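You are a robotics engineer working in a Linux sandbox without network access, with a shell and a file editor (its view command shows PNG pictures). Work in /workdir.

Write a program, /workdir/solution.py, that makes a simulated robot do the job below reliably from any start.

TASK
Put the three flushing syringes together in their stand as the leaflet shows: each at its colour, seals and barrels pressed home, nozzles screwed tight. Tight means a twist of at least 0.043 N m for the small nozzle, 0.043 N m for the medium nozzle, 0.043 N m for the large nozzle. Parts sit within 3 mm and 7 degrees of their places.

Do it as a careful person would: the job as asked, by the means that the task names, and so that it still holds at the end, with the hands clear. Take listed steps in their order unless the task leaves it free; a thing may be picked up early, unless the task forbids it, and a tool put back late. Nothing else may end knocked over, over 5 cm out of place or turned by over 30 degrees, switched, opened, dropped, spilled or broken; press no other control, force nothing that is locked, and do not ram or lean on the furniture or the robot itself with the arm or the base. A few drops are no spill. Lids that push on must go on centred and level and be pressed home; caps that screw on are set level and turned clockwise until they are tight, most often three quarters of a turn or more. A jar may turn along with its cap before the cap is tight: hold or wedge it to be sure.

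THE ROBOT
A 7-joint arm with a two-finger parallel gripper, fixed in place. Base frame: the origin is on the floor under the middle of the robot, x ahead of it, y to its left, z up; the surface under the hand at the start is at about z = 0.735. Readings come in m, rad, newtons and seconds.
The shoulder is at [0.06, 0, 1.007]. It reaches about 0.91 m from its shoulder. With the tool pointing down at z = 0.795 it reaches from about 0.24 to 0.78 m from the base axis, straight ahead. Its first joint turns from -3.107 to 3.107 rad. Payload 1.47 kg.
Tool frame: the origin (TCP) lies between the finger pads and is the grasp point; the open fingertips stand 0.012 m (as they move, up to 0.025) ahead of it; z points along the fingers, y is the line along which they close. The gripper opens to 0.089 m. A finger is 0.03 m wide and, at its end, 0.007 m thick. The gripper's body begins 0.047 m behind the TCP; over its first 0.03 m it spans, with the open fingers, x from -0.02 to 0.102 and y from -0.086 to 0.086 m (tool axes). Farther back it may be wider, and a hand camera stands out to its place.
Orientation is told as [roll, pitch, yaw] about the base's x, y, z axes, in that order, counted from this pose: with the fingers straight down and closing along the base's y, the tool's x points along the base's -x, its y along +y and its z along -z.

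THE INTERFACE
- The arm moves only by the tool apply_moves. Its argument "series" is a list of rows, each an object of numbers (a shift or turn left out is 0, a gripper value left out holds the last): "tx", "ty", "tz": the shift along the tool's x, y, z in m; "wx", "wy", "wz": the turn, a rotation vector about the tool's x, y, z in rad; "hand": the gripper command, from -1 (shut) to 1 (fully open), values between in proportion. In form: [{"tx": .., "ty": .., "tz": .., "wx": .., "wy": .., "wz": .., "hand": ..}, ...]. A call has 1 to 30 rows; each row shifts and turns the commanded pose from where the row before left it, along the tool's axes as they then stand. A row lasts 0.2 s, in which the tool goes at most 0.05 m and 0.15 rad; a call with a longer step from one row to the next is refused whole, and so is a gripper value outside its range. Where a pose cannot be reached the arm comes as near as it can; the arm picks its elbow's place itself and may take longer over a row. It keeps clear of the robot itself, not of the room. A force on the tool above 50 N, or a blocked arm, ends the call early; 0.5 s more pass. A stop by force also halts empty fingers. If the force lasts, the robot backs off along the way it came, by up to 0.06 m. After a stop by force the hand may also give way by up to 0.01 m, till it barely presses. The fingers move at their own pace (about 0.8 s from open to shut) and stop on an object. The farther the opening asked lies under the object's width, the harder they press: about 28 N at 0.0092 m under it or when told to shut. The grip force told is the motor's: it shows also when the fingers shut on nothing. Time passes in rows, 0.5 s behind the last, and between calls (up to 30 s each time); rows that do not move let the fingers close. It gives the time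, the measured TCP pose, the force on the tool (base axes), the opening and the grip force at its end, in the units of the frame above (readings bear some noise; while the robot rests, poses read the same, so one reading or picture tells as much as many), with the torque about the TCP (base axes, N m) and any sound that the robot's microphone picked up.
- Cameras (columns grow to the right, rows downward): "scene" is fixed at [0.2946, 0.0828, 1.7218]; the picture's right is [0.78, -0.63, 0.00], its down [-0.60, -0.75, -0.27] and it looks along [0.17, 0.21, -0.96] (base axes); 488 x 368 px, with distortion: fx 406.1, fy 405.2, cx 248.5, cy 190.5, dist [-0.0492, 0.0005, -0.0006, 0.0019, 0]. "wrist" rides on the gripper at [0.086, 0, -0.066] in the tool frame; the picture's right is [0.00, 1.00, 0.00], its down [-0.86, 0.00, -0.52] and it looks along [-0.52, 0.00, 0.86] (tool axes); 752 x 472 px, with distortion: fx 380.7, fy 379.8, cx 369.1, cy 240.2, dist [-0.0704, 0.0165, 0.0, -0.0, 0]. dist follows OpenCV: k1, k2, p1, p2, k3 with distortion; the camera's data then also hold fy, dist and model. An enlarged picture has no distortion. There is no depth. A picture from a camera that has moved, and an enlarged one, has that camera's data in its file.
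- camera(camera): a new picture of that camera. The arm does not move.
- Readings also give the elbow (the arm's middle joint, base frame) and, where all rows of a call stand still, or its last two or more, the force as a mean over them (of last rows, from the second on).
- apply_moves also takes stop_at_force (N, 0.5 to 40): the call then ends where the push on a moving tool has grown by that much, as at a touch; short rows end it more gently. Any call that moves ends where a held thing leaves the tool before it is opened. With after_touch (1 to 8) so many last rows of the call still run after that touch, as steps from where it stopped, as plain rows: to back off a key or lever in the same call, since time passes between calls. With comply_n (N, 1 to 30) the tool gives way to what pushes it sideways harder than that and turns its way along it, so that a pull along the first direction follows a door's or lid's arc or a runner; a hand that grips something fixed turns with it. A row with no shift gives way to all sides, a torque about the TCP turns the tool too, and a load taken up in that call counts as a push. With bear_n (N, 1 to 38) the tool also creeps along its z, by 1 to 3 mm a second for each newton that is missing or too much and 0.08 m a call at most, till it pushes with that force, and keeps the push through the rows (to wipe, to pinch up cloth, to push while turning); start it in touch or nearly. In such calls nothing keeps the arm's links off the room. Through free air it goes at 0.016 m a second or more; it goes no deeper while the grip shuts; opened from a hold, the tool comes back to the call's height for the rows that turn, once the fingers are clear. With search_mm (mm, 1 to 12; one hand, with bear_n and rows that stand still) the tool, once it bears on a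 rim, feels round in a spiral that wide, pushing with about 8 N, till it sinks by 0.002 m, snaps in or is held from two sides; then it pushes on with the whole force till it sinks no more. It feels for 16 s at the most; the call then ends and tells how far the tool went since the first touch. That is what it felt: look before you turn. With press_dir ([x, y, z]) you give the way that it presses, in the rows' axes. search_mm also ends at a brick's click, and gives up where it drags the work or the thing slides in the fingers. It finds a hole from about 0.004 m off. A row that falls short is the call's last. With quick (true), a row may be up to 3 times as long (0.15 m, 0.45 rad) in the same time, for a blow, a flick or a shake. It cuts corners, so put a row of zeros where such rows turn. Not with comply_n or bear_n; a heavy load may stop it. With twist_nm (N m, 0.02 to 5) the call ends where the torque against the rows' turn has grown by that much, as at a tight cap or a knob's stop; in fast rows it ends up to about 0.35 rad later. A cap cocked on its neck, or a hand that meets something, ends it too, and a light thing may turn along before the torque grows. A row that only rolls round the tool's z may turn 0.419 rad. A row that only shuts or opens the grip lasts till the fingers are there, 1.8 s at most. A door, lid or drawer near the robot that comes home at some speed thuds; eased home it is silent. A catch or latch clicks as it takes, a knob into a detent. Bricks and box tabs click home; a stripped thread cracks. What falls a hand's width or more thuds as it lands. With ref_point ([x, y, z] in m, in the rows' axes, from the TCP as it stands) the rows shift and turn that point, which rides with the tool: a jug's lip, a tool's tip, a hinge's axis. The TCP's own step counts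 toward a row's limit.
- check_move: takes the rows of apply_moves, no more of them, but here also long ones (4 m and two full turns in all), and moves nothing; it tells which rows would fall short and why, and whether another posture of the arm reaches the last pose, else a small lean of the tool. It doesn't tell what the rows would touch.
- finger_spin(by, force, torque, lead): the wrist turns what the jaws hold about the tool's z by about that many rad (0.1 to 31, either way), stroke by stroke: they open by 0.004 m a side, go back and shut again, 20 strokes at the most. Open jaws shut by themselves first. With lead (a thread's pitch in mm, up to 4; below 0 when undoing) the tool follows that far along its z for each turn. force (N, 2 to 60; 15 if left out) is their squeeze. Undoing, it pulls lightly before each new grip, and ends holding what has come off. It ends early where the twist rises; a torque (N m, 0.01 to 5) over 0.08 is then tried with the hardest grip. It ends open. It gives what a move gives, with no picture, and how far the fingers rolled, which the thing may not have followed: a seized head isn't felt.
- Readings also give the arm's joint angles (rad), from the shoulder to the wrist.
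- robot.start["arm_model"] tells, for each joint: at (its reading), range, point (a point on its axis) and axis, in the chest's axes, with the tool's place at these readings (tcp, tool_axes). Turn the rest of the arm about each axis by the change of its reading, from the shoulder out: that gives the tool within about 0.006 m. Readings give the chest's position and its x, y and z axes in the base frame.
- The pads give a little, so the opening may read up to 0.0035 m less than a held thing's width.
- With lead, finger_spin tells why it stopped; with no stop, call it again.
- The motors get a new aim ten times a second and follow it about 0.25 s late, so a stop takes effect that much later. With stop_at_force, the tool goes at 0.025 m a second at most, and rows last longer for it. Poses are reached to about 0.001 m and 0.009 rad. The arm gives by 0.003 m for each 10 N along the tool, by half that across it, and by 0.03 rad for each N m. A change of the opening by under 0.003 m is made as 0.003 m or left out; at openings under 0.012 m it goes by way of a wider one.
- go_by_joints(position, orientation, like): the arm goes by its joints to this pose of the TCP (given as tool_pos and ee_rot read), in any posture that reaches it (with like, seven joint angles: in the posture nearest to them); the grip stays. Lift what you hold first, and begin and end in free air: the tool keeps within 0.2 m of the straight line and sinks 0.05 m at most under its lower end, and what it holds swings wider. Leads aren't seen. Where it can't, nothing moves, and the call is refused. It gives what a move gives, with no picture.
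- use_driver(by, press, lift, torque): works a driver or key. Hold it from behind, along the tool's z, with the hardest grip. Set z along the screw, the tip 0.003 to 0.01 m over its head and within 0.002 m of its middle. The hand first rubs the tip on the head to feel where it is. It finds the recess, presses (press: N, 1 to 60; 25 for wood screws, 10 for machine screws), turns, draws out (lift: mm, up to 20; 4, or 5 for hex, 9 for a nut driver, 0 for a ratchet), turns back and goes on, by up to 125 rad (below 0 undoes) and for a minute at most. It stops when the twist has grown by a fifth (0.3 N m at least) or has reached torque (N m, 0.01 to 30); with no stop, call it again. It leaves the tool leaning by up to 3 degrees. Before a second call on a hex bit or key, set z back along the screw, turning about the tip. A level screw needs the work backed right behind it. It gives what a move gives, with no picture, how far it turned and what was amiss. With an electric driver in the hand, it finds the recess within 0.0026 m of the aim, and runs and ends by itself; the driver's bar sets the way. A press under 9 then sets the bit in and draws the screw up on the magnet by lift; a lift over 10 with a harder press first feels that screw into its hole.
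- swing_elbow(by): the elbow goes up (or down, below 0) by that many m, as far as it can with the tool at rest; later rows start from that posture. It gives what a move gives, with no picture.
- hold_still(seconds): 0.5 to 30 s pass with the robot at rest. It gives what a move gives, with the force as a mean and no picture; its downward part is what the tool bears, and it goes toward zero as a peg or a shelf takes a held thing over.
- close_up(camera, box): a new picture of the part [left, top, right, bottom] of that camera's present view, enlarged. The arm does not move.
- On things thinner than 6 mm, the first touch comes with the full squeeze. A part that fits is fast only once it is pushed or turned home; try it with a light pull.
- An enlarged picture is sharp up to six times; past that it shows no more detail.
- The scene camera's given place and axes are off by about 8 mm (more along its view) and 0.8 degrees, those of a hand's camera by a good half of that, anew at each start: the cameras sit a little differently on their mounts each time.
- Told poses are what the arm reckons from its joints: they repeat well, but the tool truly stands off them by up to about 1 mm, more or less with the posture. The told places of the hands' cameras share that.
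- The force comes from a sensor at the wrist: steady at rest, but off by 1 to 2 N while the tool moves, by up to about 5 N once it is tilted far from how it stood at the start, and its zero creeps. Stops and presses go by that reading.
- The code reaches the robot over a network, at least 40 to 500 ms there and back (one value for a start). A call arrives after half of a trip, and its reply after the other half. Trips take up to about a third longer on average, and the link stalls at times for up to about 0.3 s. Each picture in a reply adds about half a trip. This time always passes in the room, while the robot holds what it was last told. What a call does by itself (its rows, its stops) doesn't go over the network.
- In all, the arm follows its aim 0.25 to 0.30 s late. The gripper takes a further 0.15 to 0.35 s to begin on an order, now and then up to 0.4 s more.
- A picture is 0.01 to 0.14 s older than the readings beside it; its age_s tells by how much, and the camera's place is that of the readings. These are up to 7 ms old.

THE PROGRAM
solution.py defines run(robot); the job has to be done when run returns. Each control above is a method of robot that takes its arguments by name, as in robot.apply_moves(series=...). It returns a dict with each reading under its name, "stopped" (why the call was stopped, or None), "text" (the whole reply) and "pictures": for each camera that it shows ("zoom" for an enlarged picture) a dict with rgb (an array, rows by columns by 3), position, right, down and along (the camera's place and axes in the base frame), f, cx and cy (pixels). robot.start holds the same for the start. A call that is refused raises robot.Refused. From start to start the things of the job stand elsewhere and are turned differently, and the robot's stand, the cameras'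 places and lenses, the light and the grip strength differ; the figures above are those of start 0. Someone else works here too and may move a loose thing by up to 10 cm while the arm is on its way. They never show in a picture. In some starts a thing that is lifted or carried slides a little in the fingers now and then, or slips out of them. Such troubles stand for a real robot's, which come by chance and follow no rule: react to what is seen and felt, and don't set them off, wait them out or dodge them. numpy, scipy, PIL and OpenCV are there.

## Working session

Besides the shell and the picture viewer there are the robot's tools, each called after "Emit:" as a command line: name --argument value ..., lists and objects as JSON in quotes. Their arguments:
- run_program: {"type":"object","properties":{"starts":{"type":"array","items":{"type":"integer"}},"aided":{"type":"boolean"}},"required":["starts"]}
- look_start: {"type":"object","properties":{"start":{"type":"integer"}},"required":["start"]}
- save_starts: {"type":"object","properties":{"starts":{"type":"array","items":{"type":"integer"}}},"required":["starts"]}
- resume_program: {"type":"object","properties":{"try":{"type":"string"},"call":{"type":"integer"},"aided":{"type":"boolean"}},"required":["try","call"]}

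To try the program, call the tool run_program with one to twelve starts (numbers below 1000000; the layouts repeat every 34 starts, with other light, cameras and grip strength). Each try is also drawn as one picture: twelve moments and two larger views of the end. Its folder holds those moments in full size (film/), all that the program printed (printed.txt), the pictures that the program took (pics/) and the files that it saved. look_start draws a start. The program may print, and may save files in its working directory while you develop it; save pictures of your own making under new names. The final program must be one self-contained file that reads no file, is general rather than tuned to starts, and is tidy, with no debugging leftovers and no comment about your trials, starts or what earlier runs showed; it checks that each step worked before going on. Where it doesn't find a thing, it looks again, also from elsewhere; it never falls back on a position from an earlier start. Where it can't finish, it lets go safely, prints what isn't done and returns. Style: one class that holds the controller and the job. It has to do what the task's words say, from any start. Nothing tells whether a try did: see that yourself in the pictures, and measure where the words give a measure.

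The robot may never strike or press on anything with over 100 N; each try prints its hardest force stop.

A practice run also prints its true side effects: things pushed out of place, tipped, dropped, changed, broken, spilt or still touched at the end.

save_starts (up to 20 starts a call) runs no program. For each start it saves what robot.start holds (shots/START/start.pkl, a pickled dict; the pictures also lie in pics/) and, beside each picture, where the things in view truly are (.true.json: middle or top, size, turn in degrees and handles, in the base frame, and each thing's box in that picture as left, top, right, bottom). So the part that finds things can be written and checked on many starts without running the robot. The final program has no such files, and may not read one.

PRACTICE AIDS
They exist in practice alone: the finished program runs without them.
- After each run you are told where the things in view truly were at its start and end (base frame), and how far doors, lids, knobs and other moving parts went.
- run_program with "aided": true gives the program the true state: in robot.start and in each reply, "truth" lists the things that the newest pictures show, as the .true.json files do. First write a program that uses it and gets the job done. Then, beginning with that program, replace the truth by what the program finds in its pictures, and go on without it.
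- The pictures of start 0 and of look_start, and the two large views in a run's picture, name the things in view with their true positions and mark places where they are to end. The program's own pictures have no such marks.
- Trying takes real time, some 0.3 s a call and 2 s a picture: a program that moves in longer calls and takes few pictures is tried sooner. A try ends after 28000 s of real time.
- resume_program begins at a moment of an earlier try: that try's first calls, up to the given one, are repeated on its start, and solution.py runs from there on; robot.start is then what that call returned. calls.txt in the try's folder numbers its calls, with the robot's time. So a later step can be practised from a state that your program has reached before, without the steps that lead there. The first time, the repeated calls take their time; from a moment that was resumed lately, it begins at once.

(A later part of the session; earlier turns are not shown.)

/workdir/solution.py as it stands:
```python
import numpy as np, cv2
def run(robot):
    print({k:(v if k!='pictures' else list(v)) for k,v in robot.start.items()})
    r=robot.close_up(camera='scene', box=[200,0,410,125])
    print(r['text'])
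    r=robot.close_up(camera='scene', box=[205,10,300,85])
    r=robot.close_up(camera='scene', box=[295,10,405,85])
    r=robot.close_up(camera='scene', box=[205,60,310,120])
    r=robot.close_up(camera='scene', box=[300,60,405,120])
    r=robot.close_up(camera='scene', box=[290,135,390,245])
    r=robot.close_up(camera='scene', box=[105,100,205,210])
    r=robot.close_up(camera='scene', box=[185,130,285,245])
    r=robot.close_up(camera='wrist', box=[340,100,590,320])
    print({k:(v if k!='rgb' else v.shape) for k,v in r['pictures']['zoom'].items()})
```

View /workdir/pics/a.png

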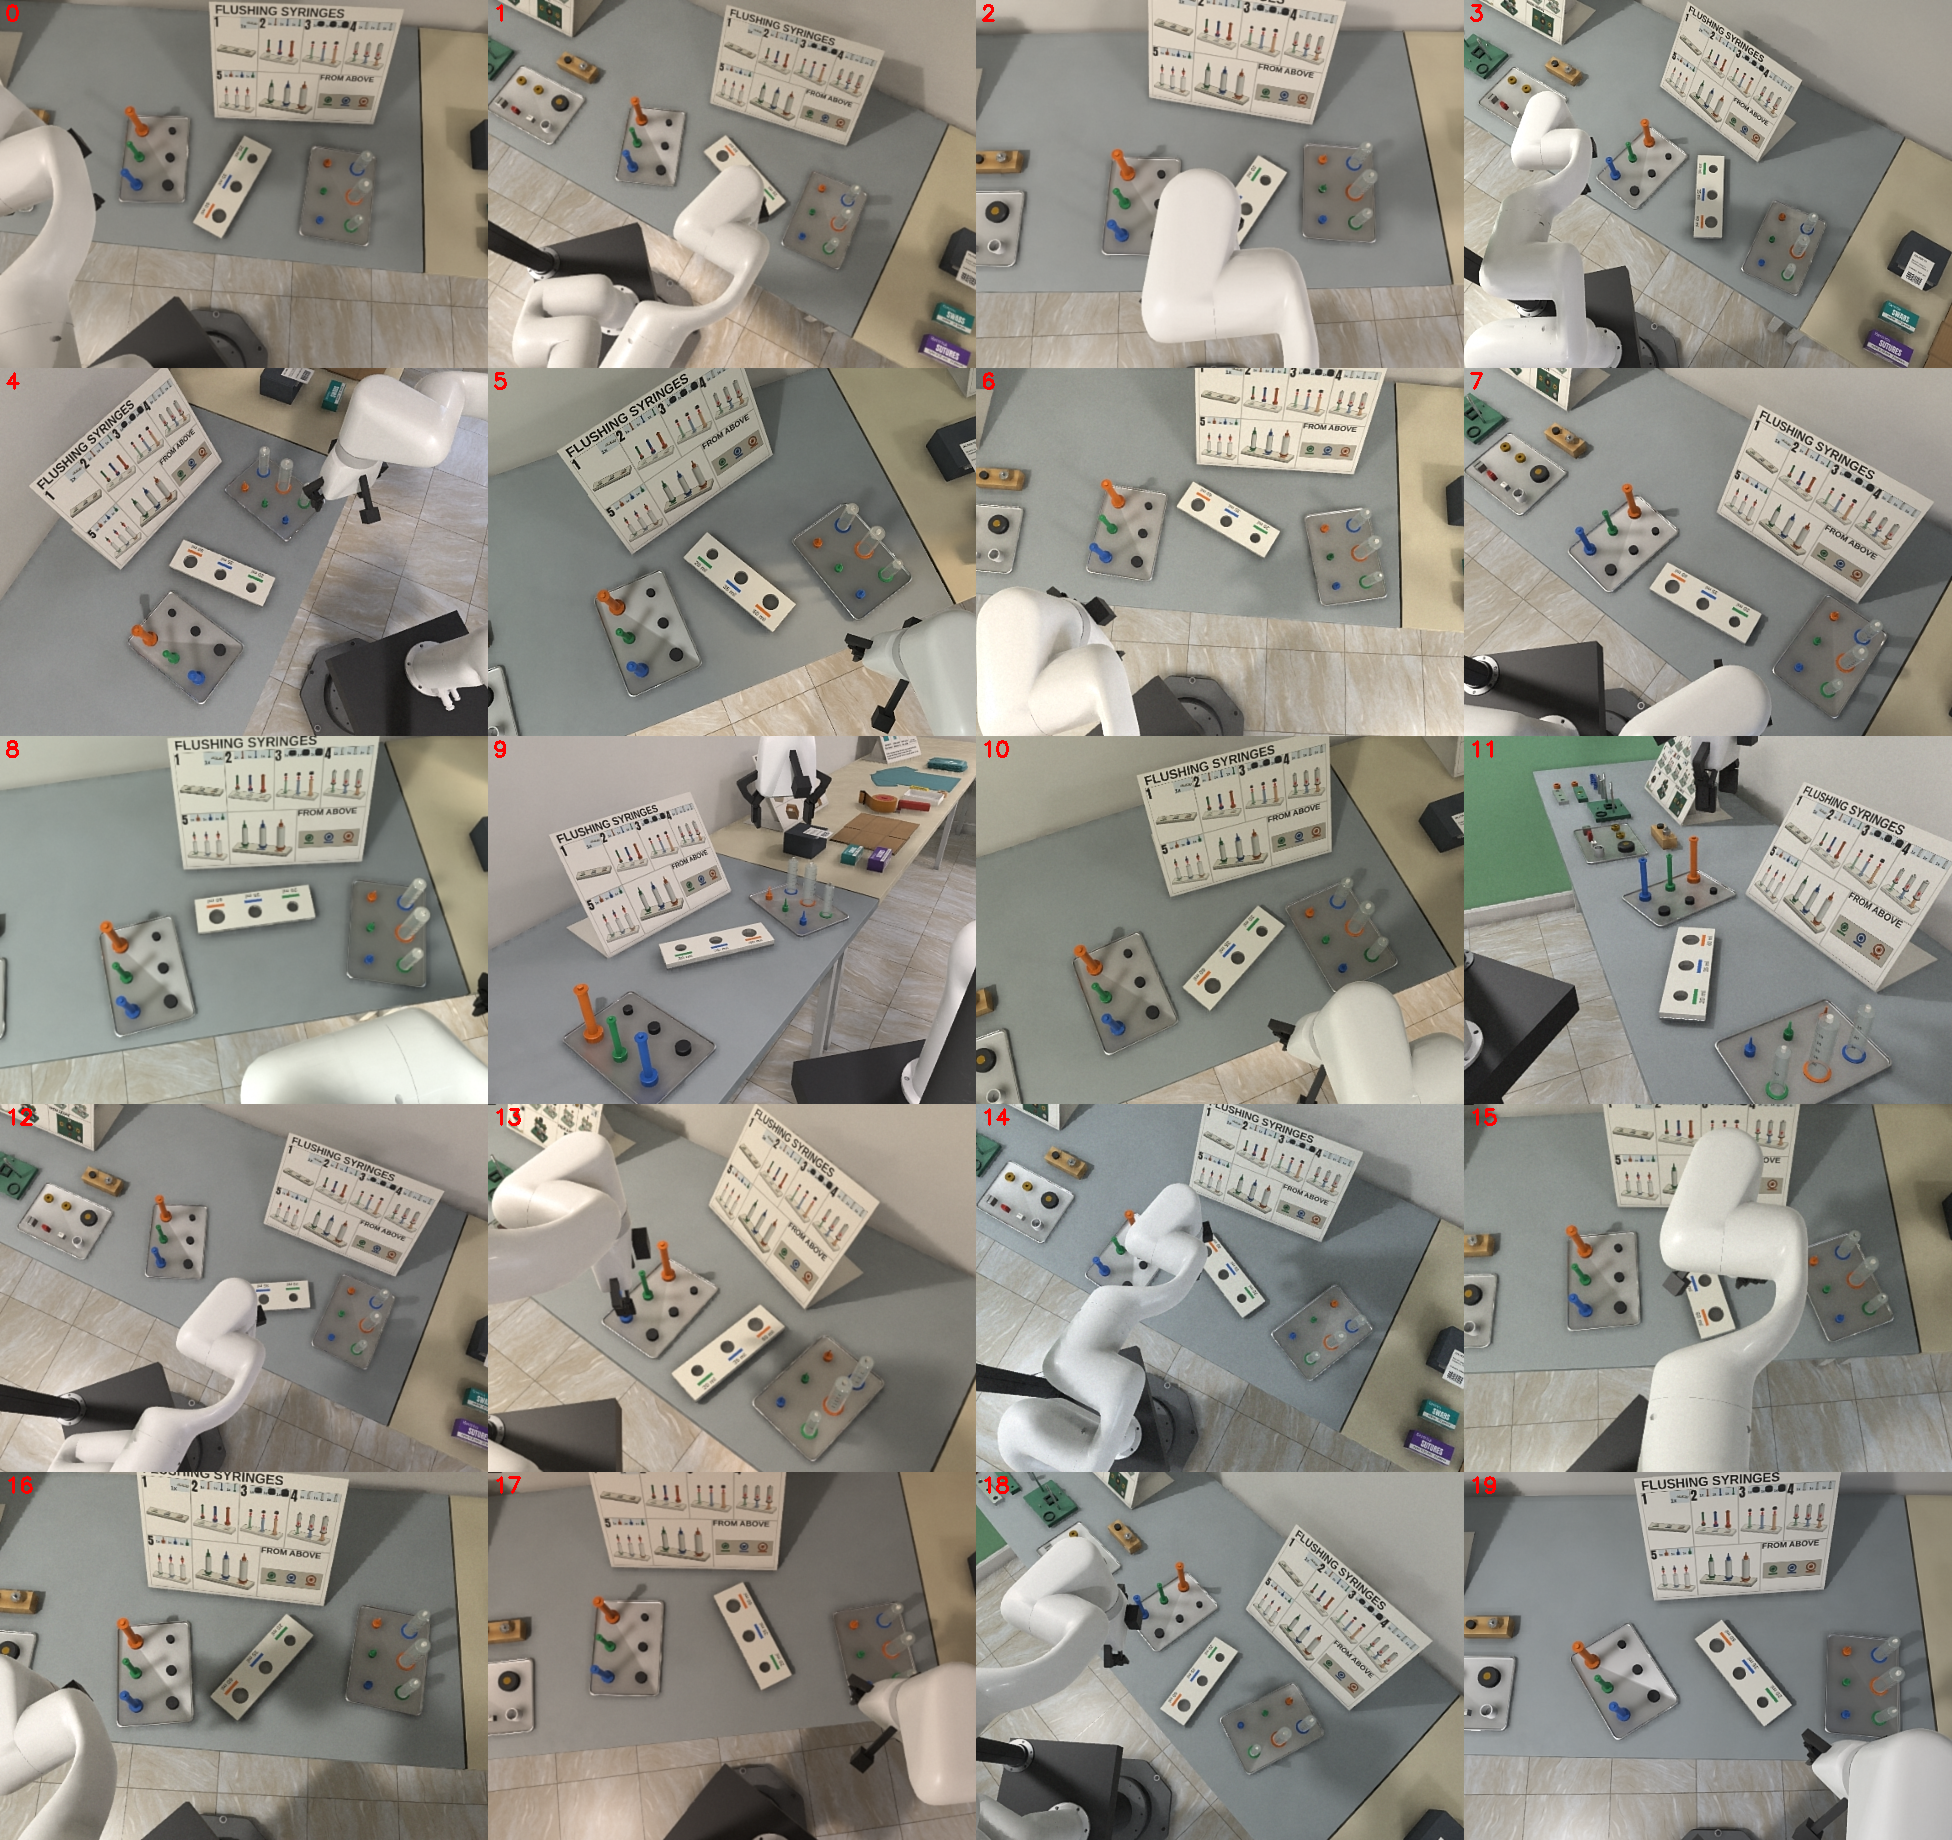

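View /workdir/pics/b.png

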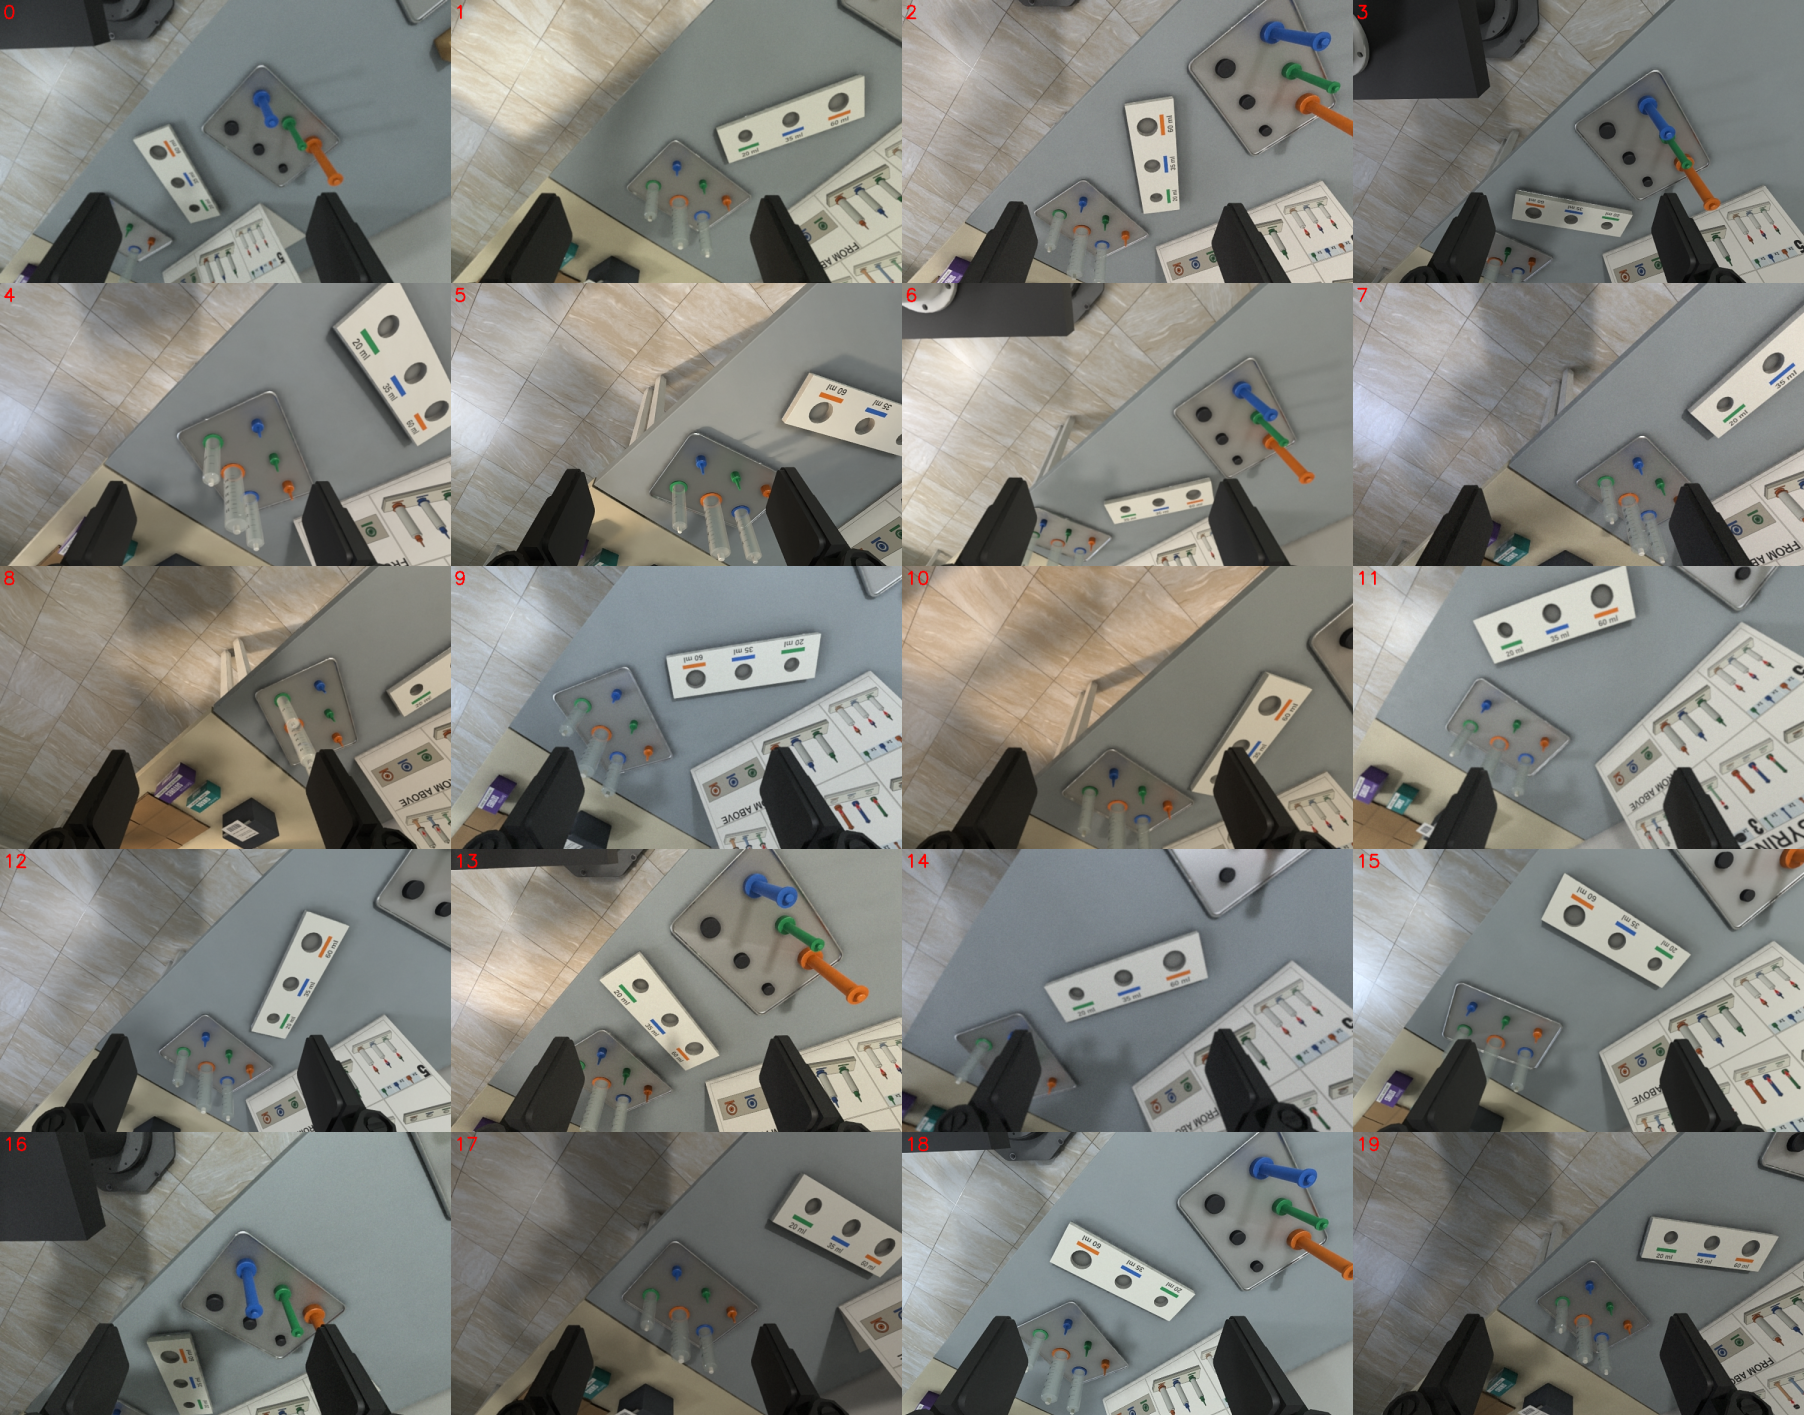

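```bash
cd /workdir; python3 -c "
import json,numpy as np,pickle
names={}
for s in range(20):
    T={}
    for c in ('scene','wrist'):
        for x in json.load(open(f'shots/{s}/pics/000_{c}.true.json'))['things']:
            T[x['name']]=x
            names.setdefault(x['name'],[]).append((s,x['centre'],x['size'],x['yaw']))
    r={n:round(float(np.hypot(x['centre'][0]-0.06,x['centre'][1])),3) for n,x in T.items() if any(k in n for k in ('barrel','plunger','stand')) and 'tray' not in n}
    print(s,r)
for n,v in names.items():
    c=np.array([a[1] for a in v]); print(n,len(v),c.min(0),c.max(0),set(tuple(a[2]) for a in v))
for s in (0,1,8):
    print(pickle.load(open(f'shots/{s}/start.pkl','rb'))['arm_model'])
    p=pickle.load(open(f'shots/{s}/start.pkl','rb'))['pictures']['wrist']; print({k:v for k,v in p.items() if k!='rgb'})
"
```

```text
0 {'syringe stand': 0.509, 'small plunger': 0.606, 'medium plunger': 0.534, 'large plunger': 0.678, 'small barrel': 0.545, 'medium barrel': 0.676, 'large barrel': 0.61}
1 {'syringe stand': 0.495, 'small plunger': 0.471, 'medium plunger': 0.396, 'large plunger': 0.546, 'small barrel': 0.582, 'medium barrel': 0.689, 'large barrel': 0.633}
2 {'syringe stand': 0.573, 'small plunger': 0.63, 'medium plunger': 0.562, 'large plunger': 0.7, 'small barrel': 0.612, 'medium barrel': 0.752, 'large barrel': 0.682}
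3 {'syringe stand': 0.529, 'small plunger': 0.571, 'medium plunger': 0.511, 'large plunger': 0.634, 'small barrel': 0.545, 'medium barrel': 0.664, 'large barrel': 0.603}
4 {'syringe stand': 0.552, 'small plunger': 0.606, 'medium plunger': 0.546, 'large plunger': 0.669, 'small barrel': 0.523, 'medium barrel': 0.669, 'large barrel': 0.596}
5 {'syringe stand': 0.615, 'small plunger': 0.608, 'medium plunger': 0.536, 'large plunger': 0.68, 'small barrel': 0.639, 'medium barrel': 0.74, 'large barrel': 0.688}
6 {'syringe stand': 0.631, 'small plunger': 0.624, 'medium plunger': 0.558, 'large plunger': 0.692, 'small barrel': 0.648, 'medium barrel': 0.749, 'large barrel': 0.696}
7 {'syringe stand': 0.453, 'small plunger': 0.521, 'medium plunger': 0.461, 'large plunger': 0.584, 'small barrel': 0.603, 'medium barrel': 0.723, 'large barrel': 0.661}
8 {'syringe stand': 0.598, 'small plunger': 0.575, 'medium plunger': 0.508, 'large plunger': 0.643, 'small barrel': 0.507, 'medium barrel': 0.653, 'large barrel': 0.58}
9 {'syringe stand': 0.544, 'small plunger': 0.537, 'medium plunger': 0.473, 'large plunger': 0.602, 'small barrel': 0.542, 'medium barrel': 0.683, 'large barrel': 0.612}
10 {'syringe stand': 0.6, 'small plunger': 0.639, 'medium plunger': 0.566, 'large plunger': 0.712, 'small barrel': 0.623, 'medium barrel': 0.74, 'large barrel': 0.679}
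11 {'syringe stand': 0.444, 'small plunger': 0.624, 'medium plunger': 0.553, 'large plunger': 0.695, 'small barrel': 0.532, 'medium barrel': 0.662, 'large barrel': 0.596}
12 {'syringe stand': 0.53, 'small plunger': 0.604, 'medium plunger': 0.53, 'large plunger': 0.679, 'small barrel': 0.639, 'medium barrel': 0.761, 'large barrel': 0.699}
13 {'syringe stand': 0.455, 'small plunger': 0.497, 'medium plunger': 0.429, 'large plunger': 0.567, 'small barrel': 0.492, 'medium barrel': 0.632, 'large barrel': 0.561}
14 {'syringe stand': 0.524, 'small plunger': 0.511, 'medium plunger': 0.451, 'large plunger': 0.573, 'small barrel': 0.551, 'medium barrel': 0.697, 'large barrel': 0.624}
15 {'syringe stand': 0.48, 'small plunger': 0.536, 'medium plunger': 0.466, 'large plunger': 0.607, 'small barrel': 0.602, 'medium barrel': 0.678, 'large barrel': 0.638}
16 {'syringe stand': 0.534, 'small plunger': 0.54, 'medium plunger': 0.468, 'large plunger': 0.613, 'small barrel': 0.619, 'medium barrel': 0.753, 'large barrel': 0.685}
17 {'syringe stand': 0.521, 'small plunger': 0.623, 'medium plunger': 0.567, 'large plunger': 0.684, 'small barrel': 0.517, 'medium barrel': 0.63, 'large barrel': 0.571}
18 {'syringe stand': 0.514, 'small plunger': 0.68, 'medium plunger': 0.618, 'large plunger': 0.745, 'small barrel': 0.518, 'medium barrel': 0.666, 'large barrel': 0.592}
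19 {'syringe stand': 0.587, 'small plunger': 0.62, 'medium plunger': 0.545, 'large plunger': 0.694, 'small barrel': 0.583, 'medium barrel': 0.718, 'large barrel': 0.65}
syringe stand 40 [0.345 0.263 0.745] [0.549 0.433 0.745] {(0.26, 0.08, 0.02)}
small plunger 40 [0.169 0.446 0.789] [0.349 0.655 0.789] {(0.026, 0.026, 0.1)}
medium plunger 40 [0.127 0.376 0.795] [0.3   0.605 0.795] {(0.03, 0.03, 0.111)}
large plunger 40 [0.205 0.515 0.801] [0.398 0.706 0.801] {(0.035, 0.035, 0.125)}
small seal 40 [0.275 0.461 0.745] [0.459 0.65  0.745] {(0.019, 0.019, 0.013)}
small barrel 40 [ 0.529 -0.04   0.788] [0.706 0.219 0.788] {(0.033, 0.033, 0.097)}
small nozzle 40 [0.556 0.062 0.758] [0.694 0.323 0.758] {(0.016, 0.016, 0.038)}
medium seal 40 [0.236 0.408 0.745] [0.41  0.596 0.745] {(0.023, 0.023, 0.013)}
medium barrel 40 [0.659 0.044 0.793] [0.802 0.292 0.793] {(0.037, 0.037, 0.108)}
medium nozzle 40 [ 0.49  -0.004  0.758] [0.641 0.287 0.758] {(0.018, 0.018, 0.038)}
large seal 40 [0.179 0.346 0.745] [0.361 0.546 0.745] {(0.028, 0.028, 0.013)}
large barrel 40 [0.594 0.018 0.8  ] [0.749 0.255 0.8  ] {(0.042, 0.042, 0.122)}
large nozzle 40 [0.612 0.117 0.758] [0.746 0.36  0.758] {(0.019, 0.019, 0.038)}
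plunger tray 20 [0.204 0.435 0.739] [0.338 0.626 0.739] {(0.17, 0.24, 0.008)}
barrel tray 20 [0.593 0.053 0.739] [0.7   0.222 0.739] {(0.17, 0.24, 0.008)}
leaflet 8 [0.577 0.439 0.868] [0.729 0.624 0.868] {(0.42, 0.193, 0.265)}
hand wheel 2 [0.052 0.741 0.748] [0.052 0.741 0.748] {(0.05, 0.05, 0.018)}
{'at': [1.23674, -0.12008, 0.02234, 1.8497, 0.00244, 1.41215, -1.88356], 'range': [[-3.05433, 3.05433], [-2.02458, 2.05949], [-3.05433, 3.05433], [-0.05236, 3.15905], [-3.05433, 3.05433], [-1.65806, 3.10669], [-3.05433, 3.05433]], 'point': [[0.06, 0.0, 0.0], [0.06, 0.0, 0.0], [0.0485, -0.0332, 0.2909], [0.0645, 0.0164, 0.2972], [0.1719, 0.35, 0.3195], [0.1719, 0.35, 0.3195], [0.1953, 0.4223, 0.2225]], 'axis': [[0.0, 0.0, 1.0], [-0.9447, 0.3278, 0.0], [-0.0393, -0.1132, 0.9928], [-0.9518, 0.3068, -0.0027], [0.3033, 0.9397, -0.1582], [-0.9517, 0.3071, -0.0003], [0.0002, -0.0003, -1.0]], 'slides': [False, False, False, False, False, False, False], 'tcp': [0.1953, 0.4223, 0.0727], 'tool_axes': [[-1.0, -0.0005, -0.0002], [-0.0005, 1.0, -0.0003], [0.0002, -0.0003, -1.0]]}
{'position': array([0.109 , 0.4237, 1.1467]), 'right': array([-2.4e-03,  1.0e+00, -7.0e-04]), 'down': array([0.8556, 0.0025, 0.5176]), 'along': array([ 5.176e-01,  6.000e-04, -8.556e-01]), 'f': 380.7, 'cx': 369.1, 'cy': 240.2, 'fy': 379.8, 'dist': array([-0.0704,  0.0165,  0.    , -0.    ,  0.    ]), 'model': 'radial', 'age_s': 0.038}
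{'at': [1.39836, -0.9156, -0.80774, 2.19353, -0.61296, 1.65998, -2.37225], 'range': [[-3.05433, 3.05433], [-2.02458, 2.05949], [-3.05433, 3.05433], [-0.05236, 3.15905], [-3.05433, 3.05433], [-1.65806, 3.10669], [-3.05433, 3.05433]], 'point': [[0.06, 0.0, 0.0], [0.06, 0.0, 0.0], [0.0201, -0.2289, 0.1785], [0.0613, -0.2136, 0.2073], [0.3336, -0.0126, 0.3012], [0.3336, -0.0126, 0.3012], [0.3883, 0.0402, 0.2042]], 'axis': [[0.0, 0.0, 1.0], [-0.9852, 0.1716, 0.0], [-0.1361, -0.7811, 0.6094], [-0.6053, 0.5525, 0.573], [0.7164, 0.6919, 0.0897], [-0.6947, 0.7193, 0.0], [0.0004, 0.0004, -1.0]], 'slides': [False, False, False, False, False, False, False], 'tcp': [0.3883, 0.0403, 0.0544], 'tool_axes': [[-1.0, 0.0013, -0.0004], [0.0013, 1.0, 0.0004], [0.0004, 0.0004, -1.0]]}
{'position': array([0.303 , 0.0397, 1.1285]), 'right': array([2.6e-03, 1.0e+00, 1.0e-04]), 'down': array([ 0.8569, -0.0022,  0.5154]), 'along': array([ 0.5154, -0.0012, -0.8569]), 'f': 380.7, 'cx': 369.1, 'cy': 240.2, 'fy': 379.8, 'dist': array([-0.0704,  0.0165,  0.    , -0.    ,  0.    ]), 'model': 'radial', 'age_s': 0.017}
{'at': [-1.37951, -0.79151, 0.84526, 2.05757, 0.56461, 1.66051, 2.4864], 'range': [[-3.05433, 3.05433], [-2.02458, 2.05949], [-3.05433, 3.05433], [-0.05236, 3.15905], [-3.05433, 3.05433], [-1.65806, 3.10669], [-3.05433, 3.05433]], 'point': [[0.06, 0.0, 0.0], [0.06, 0.0, 0.0], [0.0204, 0.2046, 0.2059], [0.0636, 0.1881, 0.2307], [0.355, 0.017, 0.3263], [0.355, 0.017, 0.3263], [0.4153, -0.029, 0.2292]], 'axis': [[0.0, 0.0, 1.0], [0.9817, 0.1902, 0.0], [-0.1353, 0.6984, 0.7028], [0.5514, 0.6424, -0.5322], [0.7909, -0.6056, 0.0884], [0.6079, 0.794, 0.001], [-0.0003, 0.0015, -1.0]], 'slides': [False, False, False, False, False, False, False], 'tcp': [0.4153, -0.0288, 0.0794], 'tool_axes': [[-1.0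, -0.0018, 0.0003], [-0.0018, 1.0, 0.0015], [-0.0003, 0.0015, -1.0]]}
{'position': array([ 0.3299, -0.0282,  1.1535]), 'right': array([-0.0024,  1.    ,  0.0015]), 'down': array([0.8558, 0.0013, 0.5173]), 'along': array([ 0.5173,  0.0025, -0.8558]), 'f': 380.7, 'cx': 369.1, 'cy': 240.2, 'fy': 379.8, 'dist': array([-0.0704,  0.0165,  0.    , -0.    ,  0.    ]), 'model': 'radial', 'age_s': 0.082}
```

```bash
mkdir -p /workdir/dev && cd /workdir && cat > dev/base.py <<'EOF'
import numpy as np, cv2, pickle
from scipy.spatial.transform import Rotation as Rot
R0 = np.diag([-1.0, 1.0, -1.0])
def ori(yaw, pitch=0.0):
    return Rot.from_euler('z', yaw).as_matrix() @ Rot.from_euler('y', pitch).as_matrix() @ R0
class B:
    def __init__(s, robot):
        s.r = robot; s.log = []; s.truth = {}; s.take(robot.start, 'start')
    def take(s, rep, tag=''):
        if 'tool_pos' in rep:
            s.last = rep
            s.p = np.array(rep['tool_pos']); s.R = Rot.from_euler('xyz', rep['ee_rot']).as_matrix() @ R0
        for t in rep.get('truth', []): s.truth[t['name']] = t
        s.log.append((tag, s.p.copy(), s.R.copy(), {k: v for k, v in rep.items()}))
        return rep
    def show(s, tag=''):
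        l = s.last
        print(tag, 't', l['clock'], 'p', l['tool_pos'], 'r', l['ee_rot'], 'F', l['ft_force'], 'T', l['ft_torque'], 'gap', l['finger_gap'], l['grasp_force'], 'stop', l['stopped'], list(l.get('pictures', {})))
    def rows(s, p, R=None, step=0.04, turn=0.14):
        R = s.R if R is None else R
        d = np.array(p) - s.p; w = Rot.from_matrix(s.R.T @ R).as_rotvec()
        n = max(1, int(np.ceil(max(np.linalg.norm(d) / step, np.linalg.norm(w) / turn))))
        out = []; Rc = s.R.copy(); dR = Rot.from_rotvec(w / n).as_matrix()
        for i in range(n):
            t = Rc.T @ d / n
            out.append(dict(tx=float(t[0]), ty=float(t[1]), tz=float(t[2]), wx=float(w[0] / n), wy=float(w[1] / n), wz=float(w[2] / n)))
            Rc = Rc @ dR
        return out
    def go(s, p, R=None, step=0.04, hand=None, **kw):
        R = s.R if R is None else R
        while True:
            rows = s.rows(p, R, step)
            if hand is not None: rows[0]['hand'] = hand
            rep = s.take(s.r.apply_moves(series=rows[:30], **kw), 'go')
            if len(rows) <= 30 or rep['stopped']: return rep
    def hand(s, gap):
        return s.take(s.r.apply_moves(series=[dict(hand=float(np.clip(gap / 0.089 * 2 - 1, -1, 1)))]), 'hand')
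    def cam(s, tag=''):
        return s.take(s.r.camera(camera='wrist'), 'cam ' + tag)['pictures']['wrist']
    def zoom(s, box, tag='', camera='wrist'):
        return s.take(s.r.close_up(camera=camera, box=[int(b) for b in box]), 'zoom ' + tag)['pictures']['zoom']
    def campose(s):
        return s.p + s.R @ np.array([0.086, 0, -0.066]), s.R @ np.array([[0, 1, 0], [-0.856, 0, -0.517], [-0.517, 0, 0.856]]).T
    def zoom_at(s, X, size, tag=''):
        c, Rc = s.campose(); q = Rc.T @ (np.array(X) - c)
        u, v = 369 + 380 * q[0] / q[2], 240 + 380 * q[1] / q[2]; h = 380 * size / q[2] / 2
        return s.zoom([max(0, u - h * 1.59), max(0, v - h), min(751, u + h * 1.59), min(471, v + h)], tag)
    def T(s, n): return np.array(s.truth[n]['centre'])
    def save(s): pickle.dump(s.log, open('log.pkl', 'wb'))
EOF
cat > dev/e1.py <<'EOF'
def run(robot):
    b = B(robot)
    try:
        st = b.T('syringe stand')
        r = b.go([st[0], st[1], 0.95], ori(0.7)); print(r['text']); b.show()
        r = b.go([st[0], st[1], 0.85], ori(0.7)); b.show()
        r = b.go([st[0], st[1], 0.85], ori(0.7)); b.show()
        r = b.r.camera(camera='wrist'); print(r['text'], r.keys())
        b.zoom_at(st + [0, 0, .01], 0.05)
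        b.go([st[0], st[1], 0.95]); b.show()
        # side views
        for nm, yaw in (('small plunger', np.radians(-41 + 180)), ('small barrel', np.radians(-49))):
            pass
        c = b.T('small plunger'); d = np.array([np.cos(np.radians(139)), np.sin(np.radians(139)), 0])
        b.go(c - d * 0.06 + [0, 0, 0.15], ori(np.radians(139))); b.show()
        b.go(c - d * 0.06 + [0, 0, 0.11]); b.show(); b.cam()
        for n in ('small', 'medium', 'large'):
            t = b.truth[n + ' plunger']; b.zoom_at([*t['centre'][:2], t['foot_top_z'][1] - 0.005], 0.04)
            b.zoom_at([*t['centre'][:2], t['foot_top_z'][0] + 0.008], 0.05)
            b.zoom_at(b.T(n + ' seal'), 0.04)
        b.go(b.p + [0, 0, 0.06])
        c = b.T('large barrel'); d = np.array([np.cos(np.radians(-49)), np.sin(np.radians(-49)), 0])
        b.go(c - d * 0.06 + [0, 0, 0.15], ori(np.radians(45))); b.show()
        b.go(c - d * 0.06 + [0, 0, 0.15], ori(np.radians(-49))); b.show()
        b.go(c - d * 0.06 + [0, 0, 0.11]); b.show(); b.cam()
        for n in ('small', 'medium', 'large'):
            t = b.truth[n + ' barrel']; b.zoom_at([*t['centre'][:2], t['foot_top_z'][1] - 0.005], 0.04)
            b.zoom_at([*t['centre'][:2], t['foot_top_z'][0] + 0.008], 0.05)
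            b.zoom_at(b.T(n + ' nozzle'), 0.05)
    finally:
        b.save()
EOF
cat dev/base.py dev/e1.py > solution.py
```

```text
(no output)
```

Emit:
run_program --starts '[0]' --aided true

```text
start 0: the program ran to its end; ended at 28 s after 32 calls; force stops 0; side effects: none; picture: runs/003_start0/film.png
truly, at the start (base frame, m): syringe stand middle [0.441, 0.338, 0.745], turned -158.0 degrees; small plunger middle [0.303, 0.555, 0.789], turned -41.0 degrees; medium plunger middle [0.254, 0.498, 0.795], turned -41.0 degrees; large plunger middle [0.352, 0.612, 0.801], turned -41.0 degrees; small seal middle [0.412, 0.559, 0.745], turned -41.0 degrees; small barrel middle [0.6, 0.075, 0.788], turned -49.0 degrees; small nozzle middle [0.606, 0.183, 0.758], turned -49.0 degrees; medium seal middle [0.363, 0.503, 0.745], turned -41.0 degrees; medium barrel middle [0.714, 0.173, 0.793], turned -49.0 degrees; medium nozzle middle [0.549, 0.135, 0.758], turned -49.0 degrees; large seal middle [0.315, 0.446, 0.745], turned -41.0 degrees; large barrel middle [0.657, 0.124, 0.8], turned -49.0 degrees; large nozzle middle [0.663, 0.232, 0.758], turned -49.0 degrees; plunger tray middle [0.333, 0.529, 0.739], turned -41.0 degrees
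truly, at the end (base frame, m): syringe stand middle [0.441, 0.338, 0.745], turned -158.0 degrees; small plunger middle [0.303, 0.555, 0.789], turned -41.0 degrees; medium plunger middle [0.254, 0.498, 0.795], turned -41.0 degrees; large plunger middle [0.352, 0.612, 0.801], turned -41.0 degrees; small seal middle [0.412, 0.559, 0.745], turned -41.0 degrees; small barrel middle [0.6, 0.075, 0.788], turned -49.0 degrees; small nozzle middle [0.606, 0.183, 0.758], turned -49.0 degrees; medium seal middle [0.363, 0.503, 0.745], turned -41.0 degrees; medium barrel middle [0.714, 0.173, 0.793], turned -49.0 degrees; medium nozzle middle [0.549, 0.135, 0.758], turned -49.0 degrees; large seal middle [0.315, 0.446, 0.745], turned -41.0 degrees; large barrel middle [0.657, 0.124, 0.8], turned -49.0 degrees; large nozzle middle [0.663, 0.232, 0.758], turned -49.0 degrees; barrel tray middle [0.632, 0.153, 0.739], turned -49.0 degrees; leaflet middle [0.743, 0.449, 0.868], turned -42.0 degrees; address label middle [0.994, -0.052, 0.81], turned -45.0 degrees
clock: 2.6
tool_pos: [0.4407, 0.3383, 0.9506]
ee_rot: [0.0, 0.0, 0.697]
ft_force: [-0.2, 0.2, -0.1]
ft_torque: [0.0, -0.02, 0.0]
finger_gap: 0.0888
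grasp_force: 0.1
joint angles: [0.272, 0.162, 0.482, 1.911, -0.086, 1.087, -3.049]
elbow: [0.1431, 0.049, 1.2889]
joints allow a turn about the tool's z of: [6.109, 0.0]
chest position: [0.0002, -0.0, 1.0069]
chest axes: [[1.0, 0.0, 0.0], [0.0, 1.0, 0.0], [0.0, 0.0, 1.0]]
 t 2.6 p [0.4407, 0.3383, 0.9506] r [0.0, 0.0, 0.697] F [-0.2, 0.2, -0.1] T [0.0, -0.02, 0.0] gap 0.0888 0.1 stop None []
 t 4.0 p [0.4415, 0.3372, 0.8498] r [0.0, 0.0, 0.697] F [-0.1, -0.2, 0.5] T [0.03, -0.01, 0.0] gap 0.0888 0.1 stop None []
 t 5.0 p [0.4405, 0.338, 0.8494] r [0.0, 0.0, 0.705] F [-0.2, -0.1, 0.3] T [0.02, -0.04, 0.0] gap 0.0888 0.1 stop None []
taken dict_keys(['stopped', 'text', 'taken', 'truth', 'pictures'])
 t 7.3 p [0.4406, 0.3381, 0.9505] r [0.0, 0.0, 0.705] F [-0.1, 0.2, 0.0] T [-0.03, -0.01, 0.0] gap 0.0888 0.2 stop None []
 t 9.7 p [0.3938, 0.4285, 0.9435] r [0.0, -0.001, 1.585] F [-0.3, 0.1, 0.0] T [-0.01, -0.05, 0.0] gap 0.0888 0.0 stop None []
 t 11.1 p [0.3474, 0.5157, 0.8992] r [-0.003, 0.003, 1.584] F [0.2, 0.0, 0.1] T [0.0, 0.01, -0.01] gap 0.0888 0.1 stop None []
 t 19.4 p [0.6194, 0.1703, 0.9493] r [0.005, 0.0, 0.792] F [0.5, 0.1, 0.2] T [-0.02, 0.09, -0.01] gap 0.0888 0.0 stop None []
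 t 22.6 p [0.6175, 0.1696, 0.9501] r [0.0, 0.0, -0.857] F [0.1, 0.0, 0.0] T [-0.01, 0.0, 0.0] gap 0.0888 0.1 stop None []
 t 24.0 p [0.617, 0.1689, 0.9112] r [0.002, 0.0, -0.853] F [0.4, 0.4, 0.1] T [-0.07, 0.06, 0.0] gap 0.0888 0.1 stop None []
```

```bash
cd /workdir; ls runs; ls runs/003_start0 runs/003_start0/pics; cat runs/003_start0/printed.txt
```

```text
002_start0
003_start0
runs/003_start0:
calls.txt
film
film.png
log.pkl
pics
printed.txt
solution.py

runs/003_start0/pics:
000_scene.json
000_scene.png
000_wrist.json
000_wrist.png
005_wrist.json
005_wrist.png
006_zoom.json
006_zoom.png
011_wrist.json
011_wrist.png
012_zoom.json
012_zoom.png
013_zoom.json
013_zoom.png
014_zoom.json
014_zoom.png
015_zoom.json
015_zoom.png
016_zoom.json
016_zoom.png
017_zoom.json
017_zoom.png
018_zoom.json
018_zoom.png
019_zoom.json
019_zoom.png
020_zoom.json
020_zoom.png
027_wrist.json
027_wrist.png
028_zoom.json
028_zoom.png
029_zoom.json
029_zoom.png
030_zoom.json
030_zoom.png
031_zoom.json
031_zoom.png
032_zoom.json
032_zoom.png
033_zoom.json
033_zoom.png
034_zoom.json
034_zoom.png
035_zoom.json
035_zoom.png
036_zoom.json
036_zoom.png
clock: 2.6
tool_pos: [0.4407, 0.3383, 0.9506]
ee_rot: [0.0, 0.0, 0.697]
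ft_force: [-0.2, 0.2, -0.1]
ft_torque: [0.0, -0.02, 0.0]
finger_gap: 0.0888
grasp_force: 0.1
joint angles: [0.272, 0.162, 0.482, 1.911, -0.086, 1.087, -3.049]
elbow: [0.1431, 0.049, 1.2889]
joints allow a turn about the tool's z of: [6.109, 0.0]
chest position: [0.0002, -0.0, 1.0069]
chest axes: [[1.0, 0.0, 0.0], [0.0, 1.0, 0.0], [0.0, 0.0, 1.0]]
 t 2.6 p [0.4407, 0.3383, 0.9506] r [0.0, 0.0, 0.697] F [-0.2, 0.2, -0.1] T [0.0, -0.02, 0.0] gap 0.0888 0.1 stop None []
 t 4.0 p [0.4415, 0.3372, 0.8498] r [0.0, 0.0, 0.697] F [-0.1, -0.2, 0.5] T [0.03, -0.01, 0.0] gap 0.0888 0.1 stop None []
 t 5.0 p [0.4405, 0.338, 0.8494] r [0.0, 0.0, 0.705] F [-0.2, -0.1, 0.3] T [0.02, -0.04, 0.0] gap 0.0888 0.1 stop None []
taken dict_keys(['stopped', 'text', 'taken', 'truth', 'pictures'])
 t 7.3 p [0.4406, 0.3381, 0.9505] r [0.0, 0.0, 0.705] F [-0.1, 0.2, 0.0] T [-0.03, -0.01, 0.0] gap 0.0888 0.2 stop None []
 t 9.7 p [0.3938, 0.4285, 0.9435] r [0.0, -0.001, 1.585] F [-0.3, 0.1, 0.0] T [-0.01, -0.05, 0.0] gap 0.0888 0.0 stop None []
 t 11.1 p [0.3474, 0.5157, 0.8992] r [-0.003, 0.003, 1.584] F [0.2, 0.0, 0.1] T [0.0, 0.01, -0.01] gap 0.0888 0.1 stop None []
 t 19.4 p [0.6194, 0.1703, 0.9493] r [0.005, 0.0, 0.792] F [0.5, 0.1, 0.2] T [-0.02, 0.09, -0.01] gap 0.0888 0.0 stop None []
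 t 22.6 p [0.6175, 0.1696, 0.9501] r [0.0, 0.0, -0.857] F [0.1, 0.0, 0.0] T [-0.01, 0.0, 0.0] gap 0.0888 0.1 stop None []
 t 24.0 p [0.617, 0.1689, 0.9112] r [0.002, 0.0, -0.853] F [0.4, 0.4, 0.1] T [-0.07, 0.06, 0.0] gap 0.0888 0.1 stop None []
```

```bash
cd /workdir; cat > dev/mont.py <<'EOF'
import sys,cv2,numpy as np
def mont(ims,cols,out,scale=1.0,labels=None):
    h=max(i.shape[0] for i in ims); w=max(i.shape[1] for i in ims)
    rows=(len(ims)+cols-1)//cols; M=np.zeros((rows*h,cols*w,3),np.uint8)
    for k,i in enumerate(ims):
        i=i.copy()
        if labels: cv2.putText(i,str(labels[k]),(5,25),0,0.8,(0,0,255),2)
        M[k//cols*h:k//cols*h+i.shape[0],k%cols*w:k%cols*w+i.shape[1]]=i
    if scale!=1: M=cv2.resize(M,None,fx=scale,fy=scale,interpolation=cv2.INTER_AREA)
    cv2.imwrite(out,M)
if __name__=='__main__':
    out,cols,scale=sys.argv[1],int(sys.argv[2]),float(sys.argv[3]); fs=sys.argv[4:]
    mont([cv2.imread(f) for f in fs],cols,out,scale,[f.split('/')[-1][:-4] for f in fs])
EOF
P=runs/003_start0/pics; python3 dev/mont.py pics/a.png 2 1 $P/005_wrist.png $P/006_zoom.png $P/011_wrist.png $P/027_wrist.png;  python3 dev/mont.py pics/b.png 3 0.8 $P/0{28..36}_zoom.png; python3 dev/mont.py pics/c.png 3 0.6 $P/0{12..20}_zoom.png
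```

```text
(no output)
```

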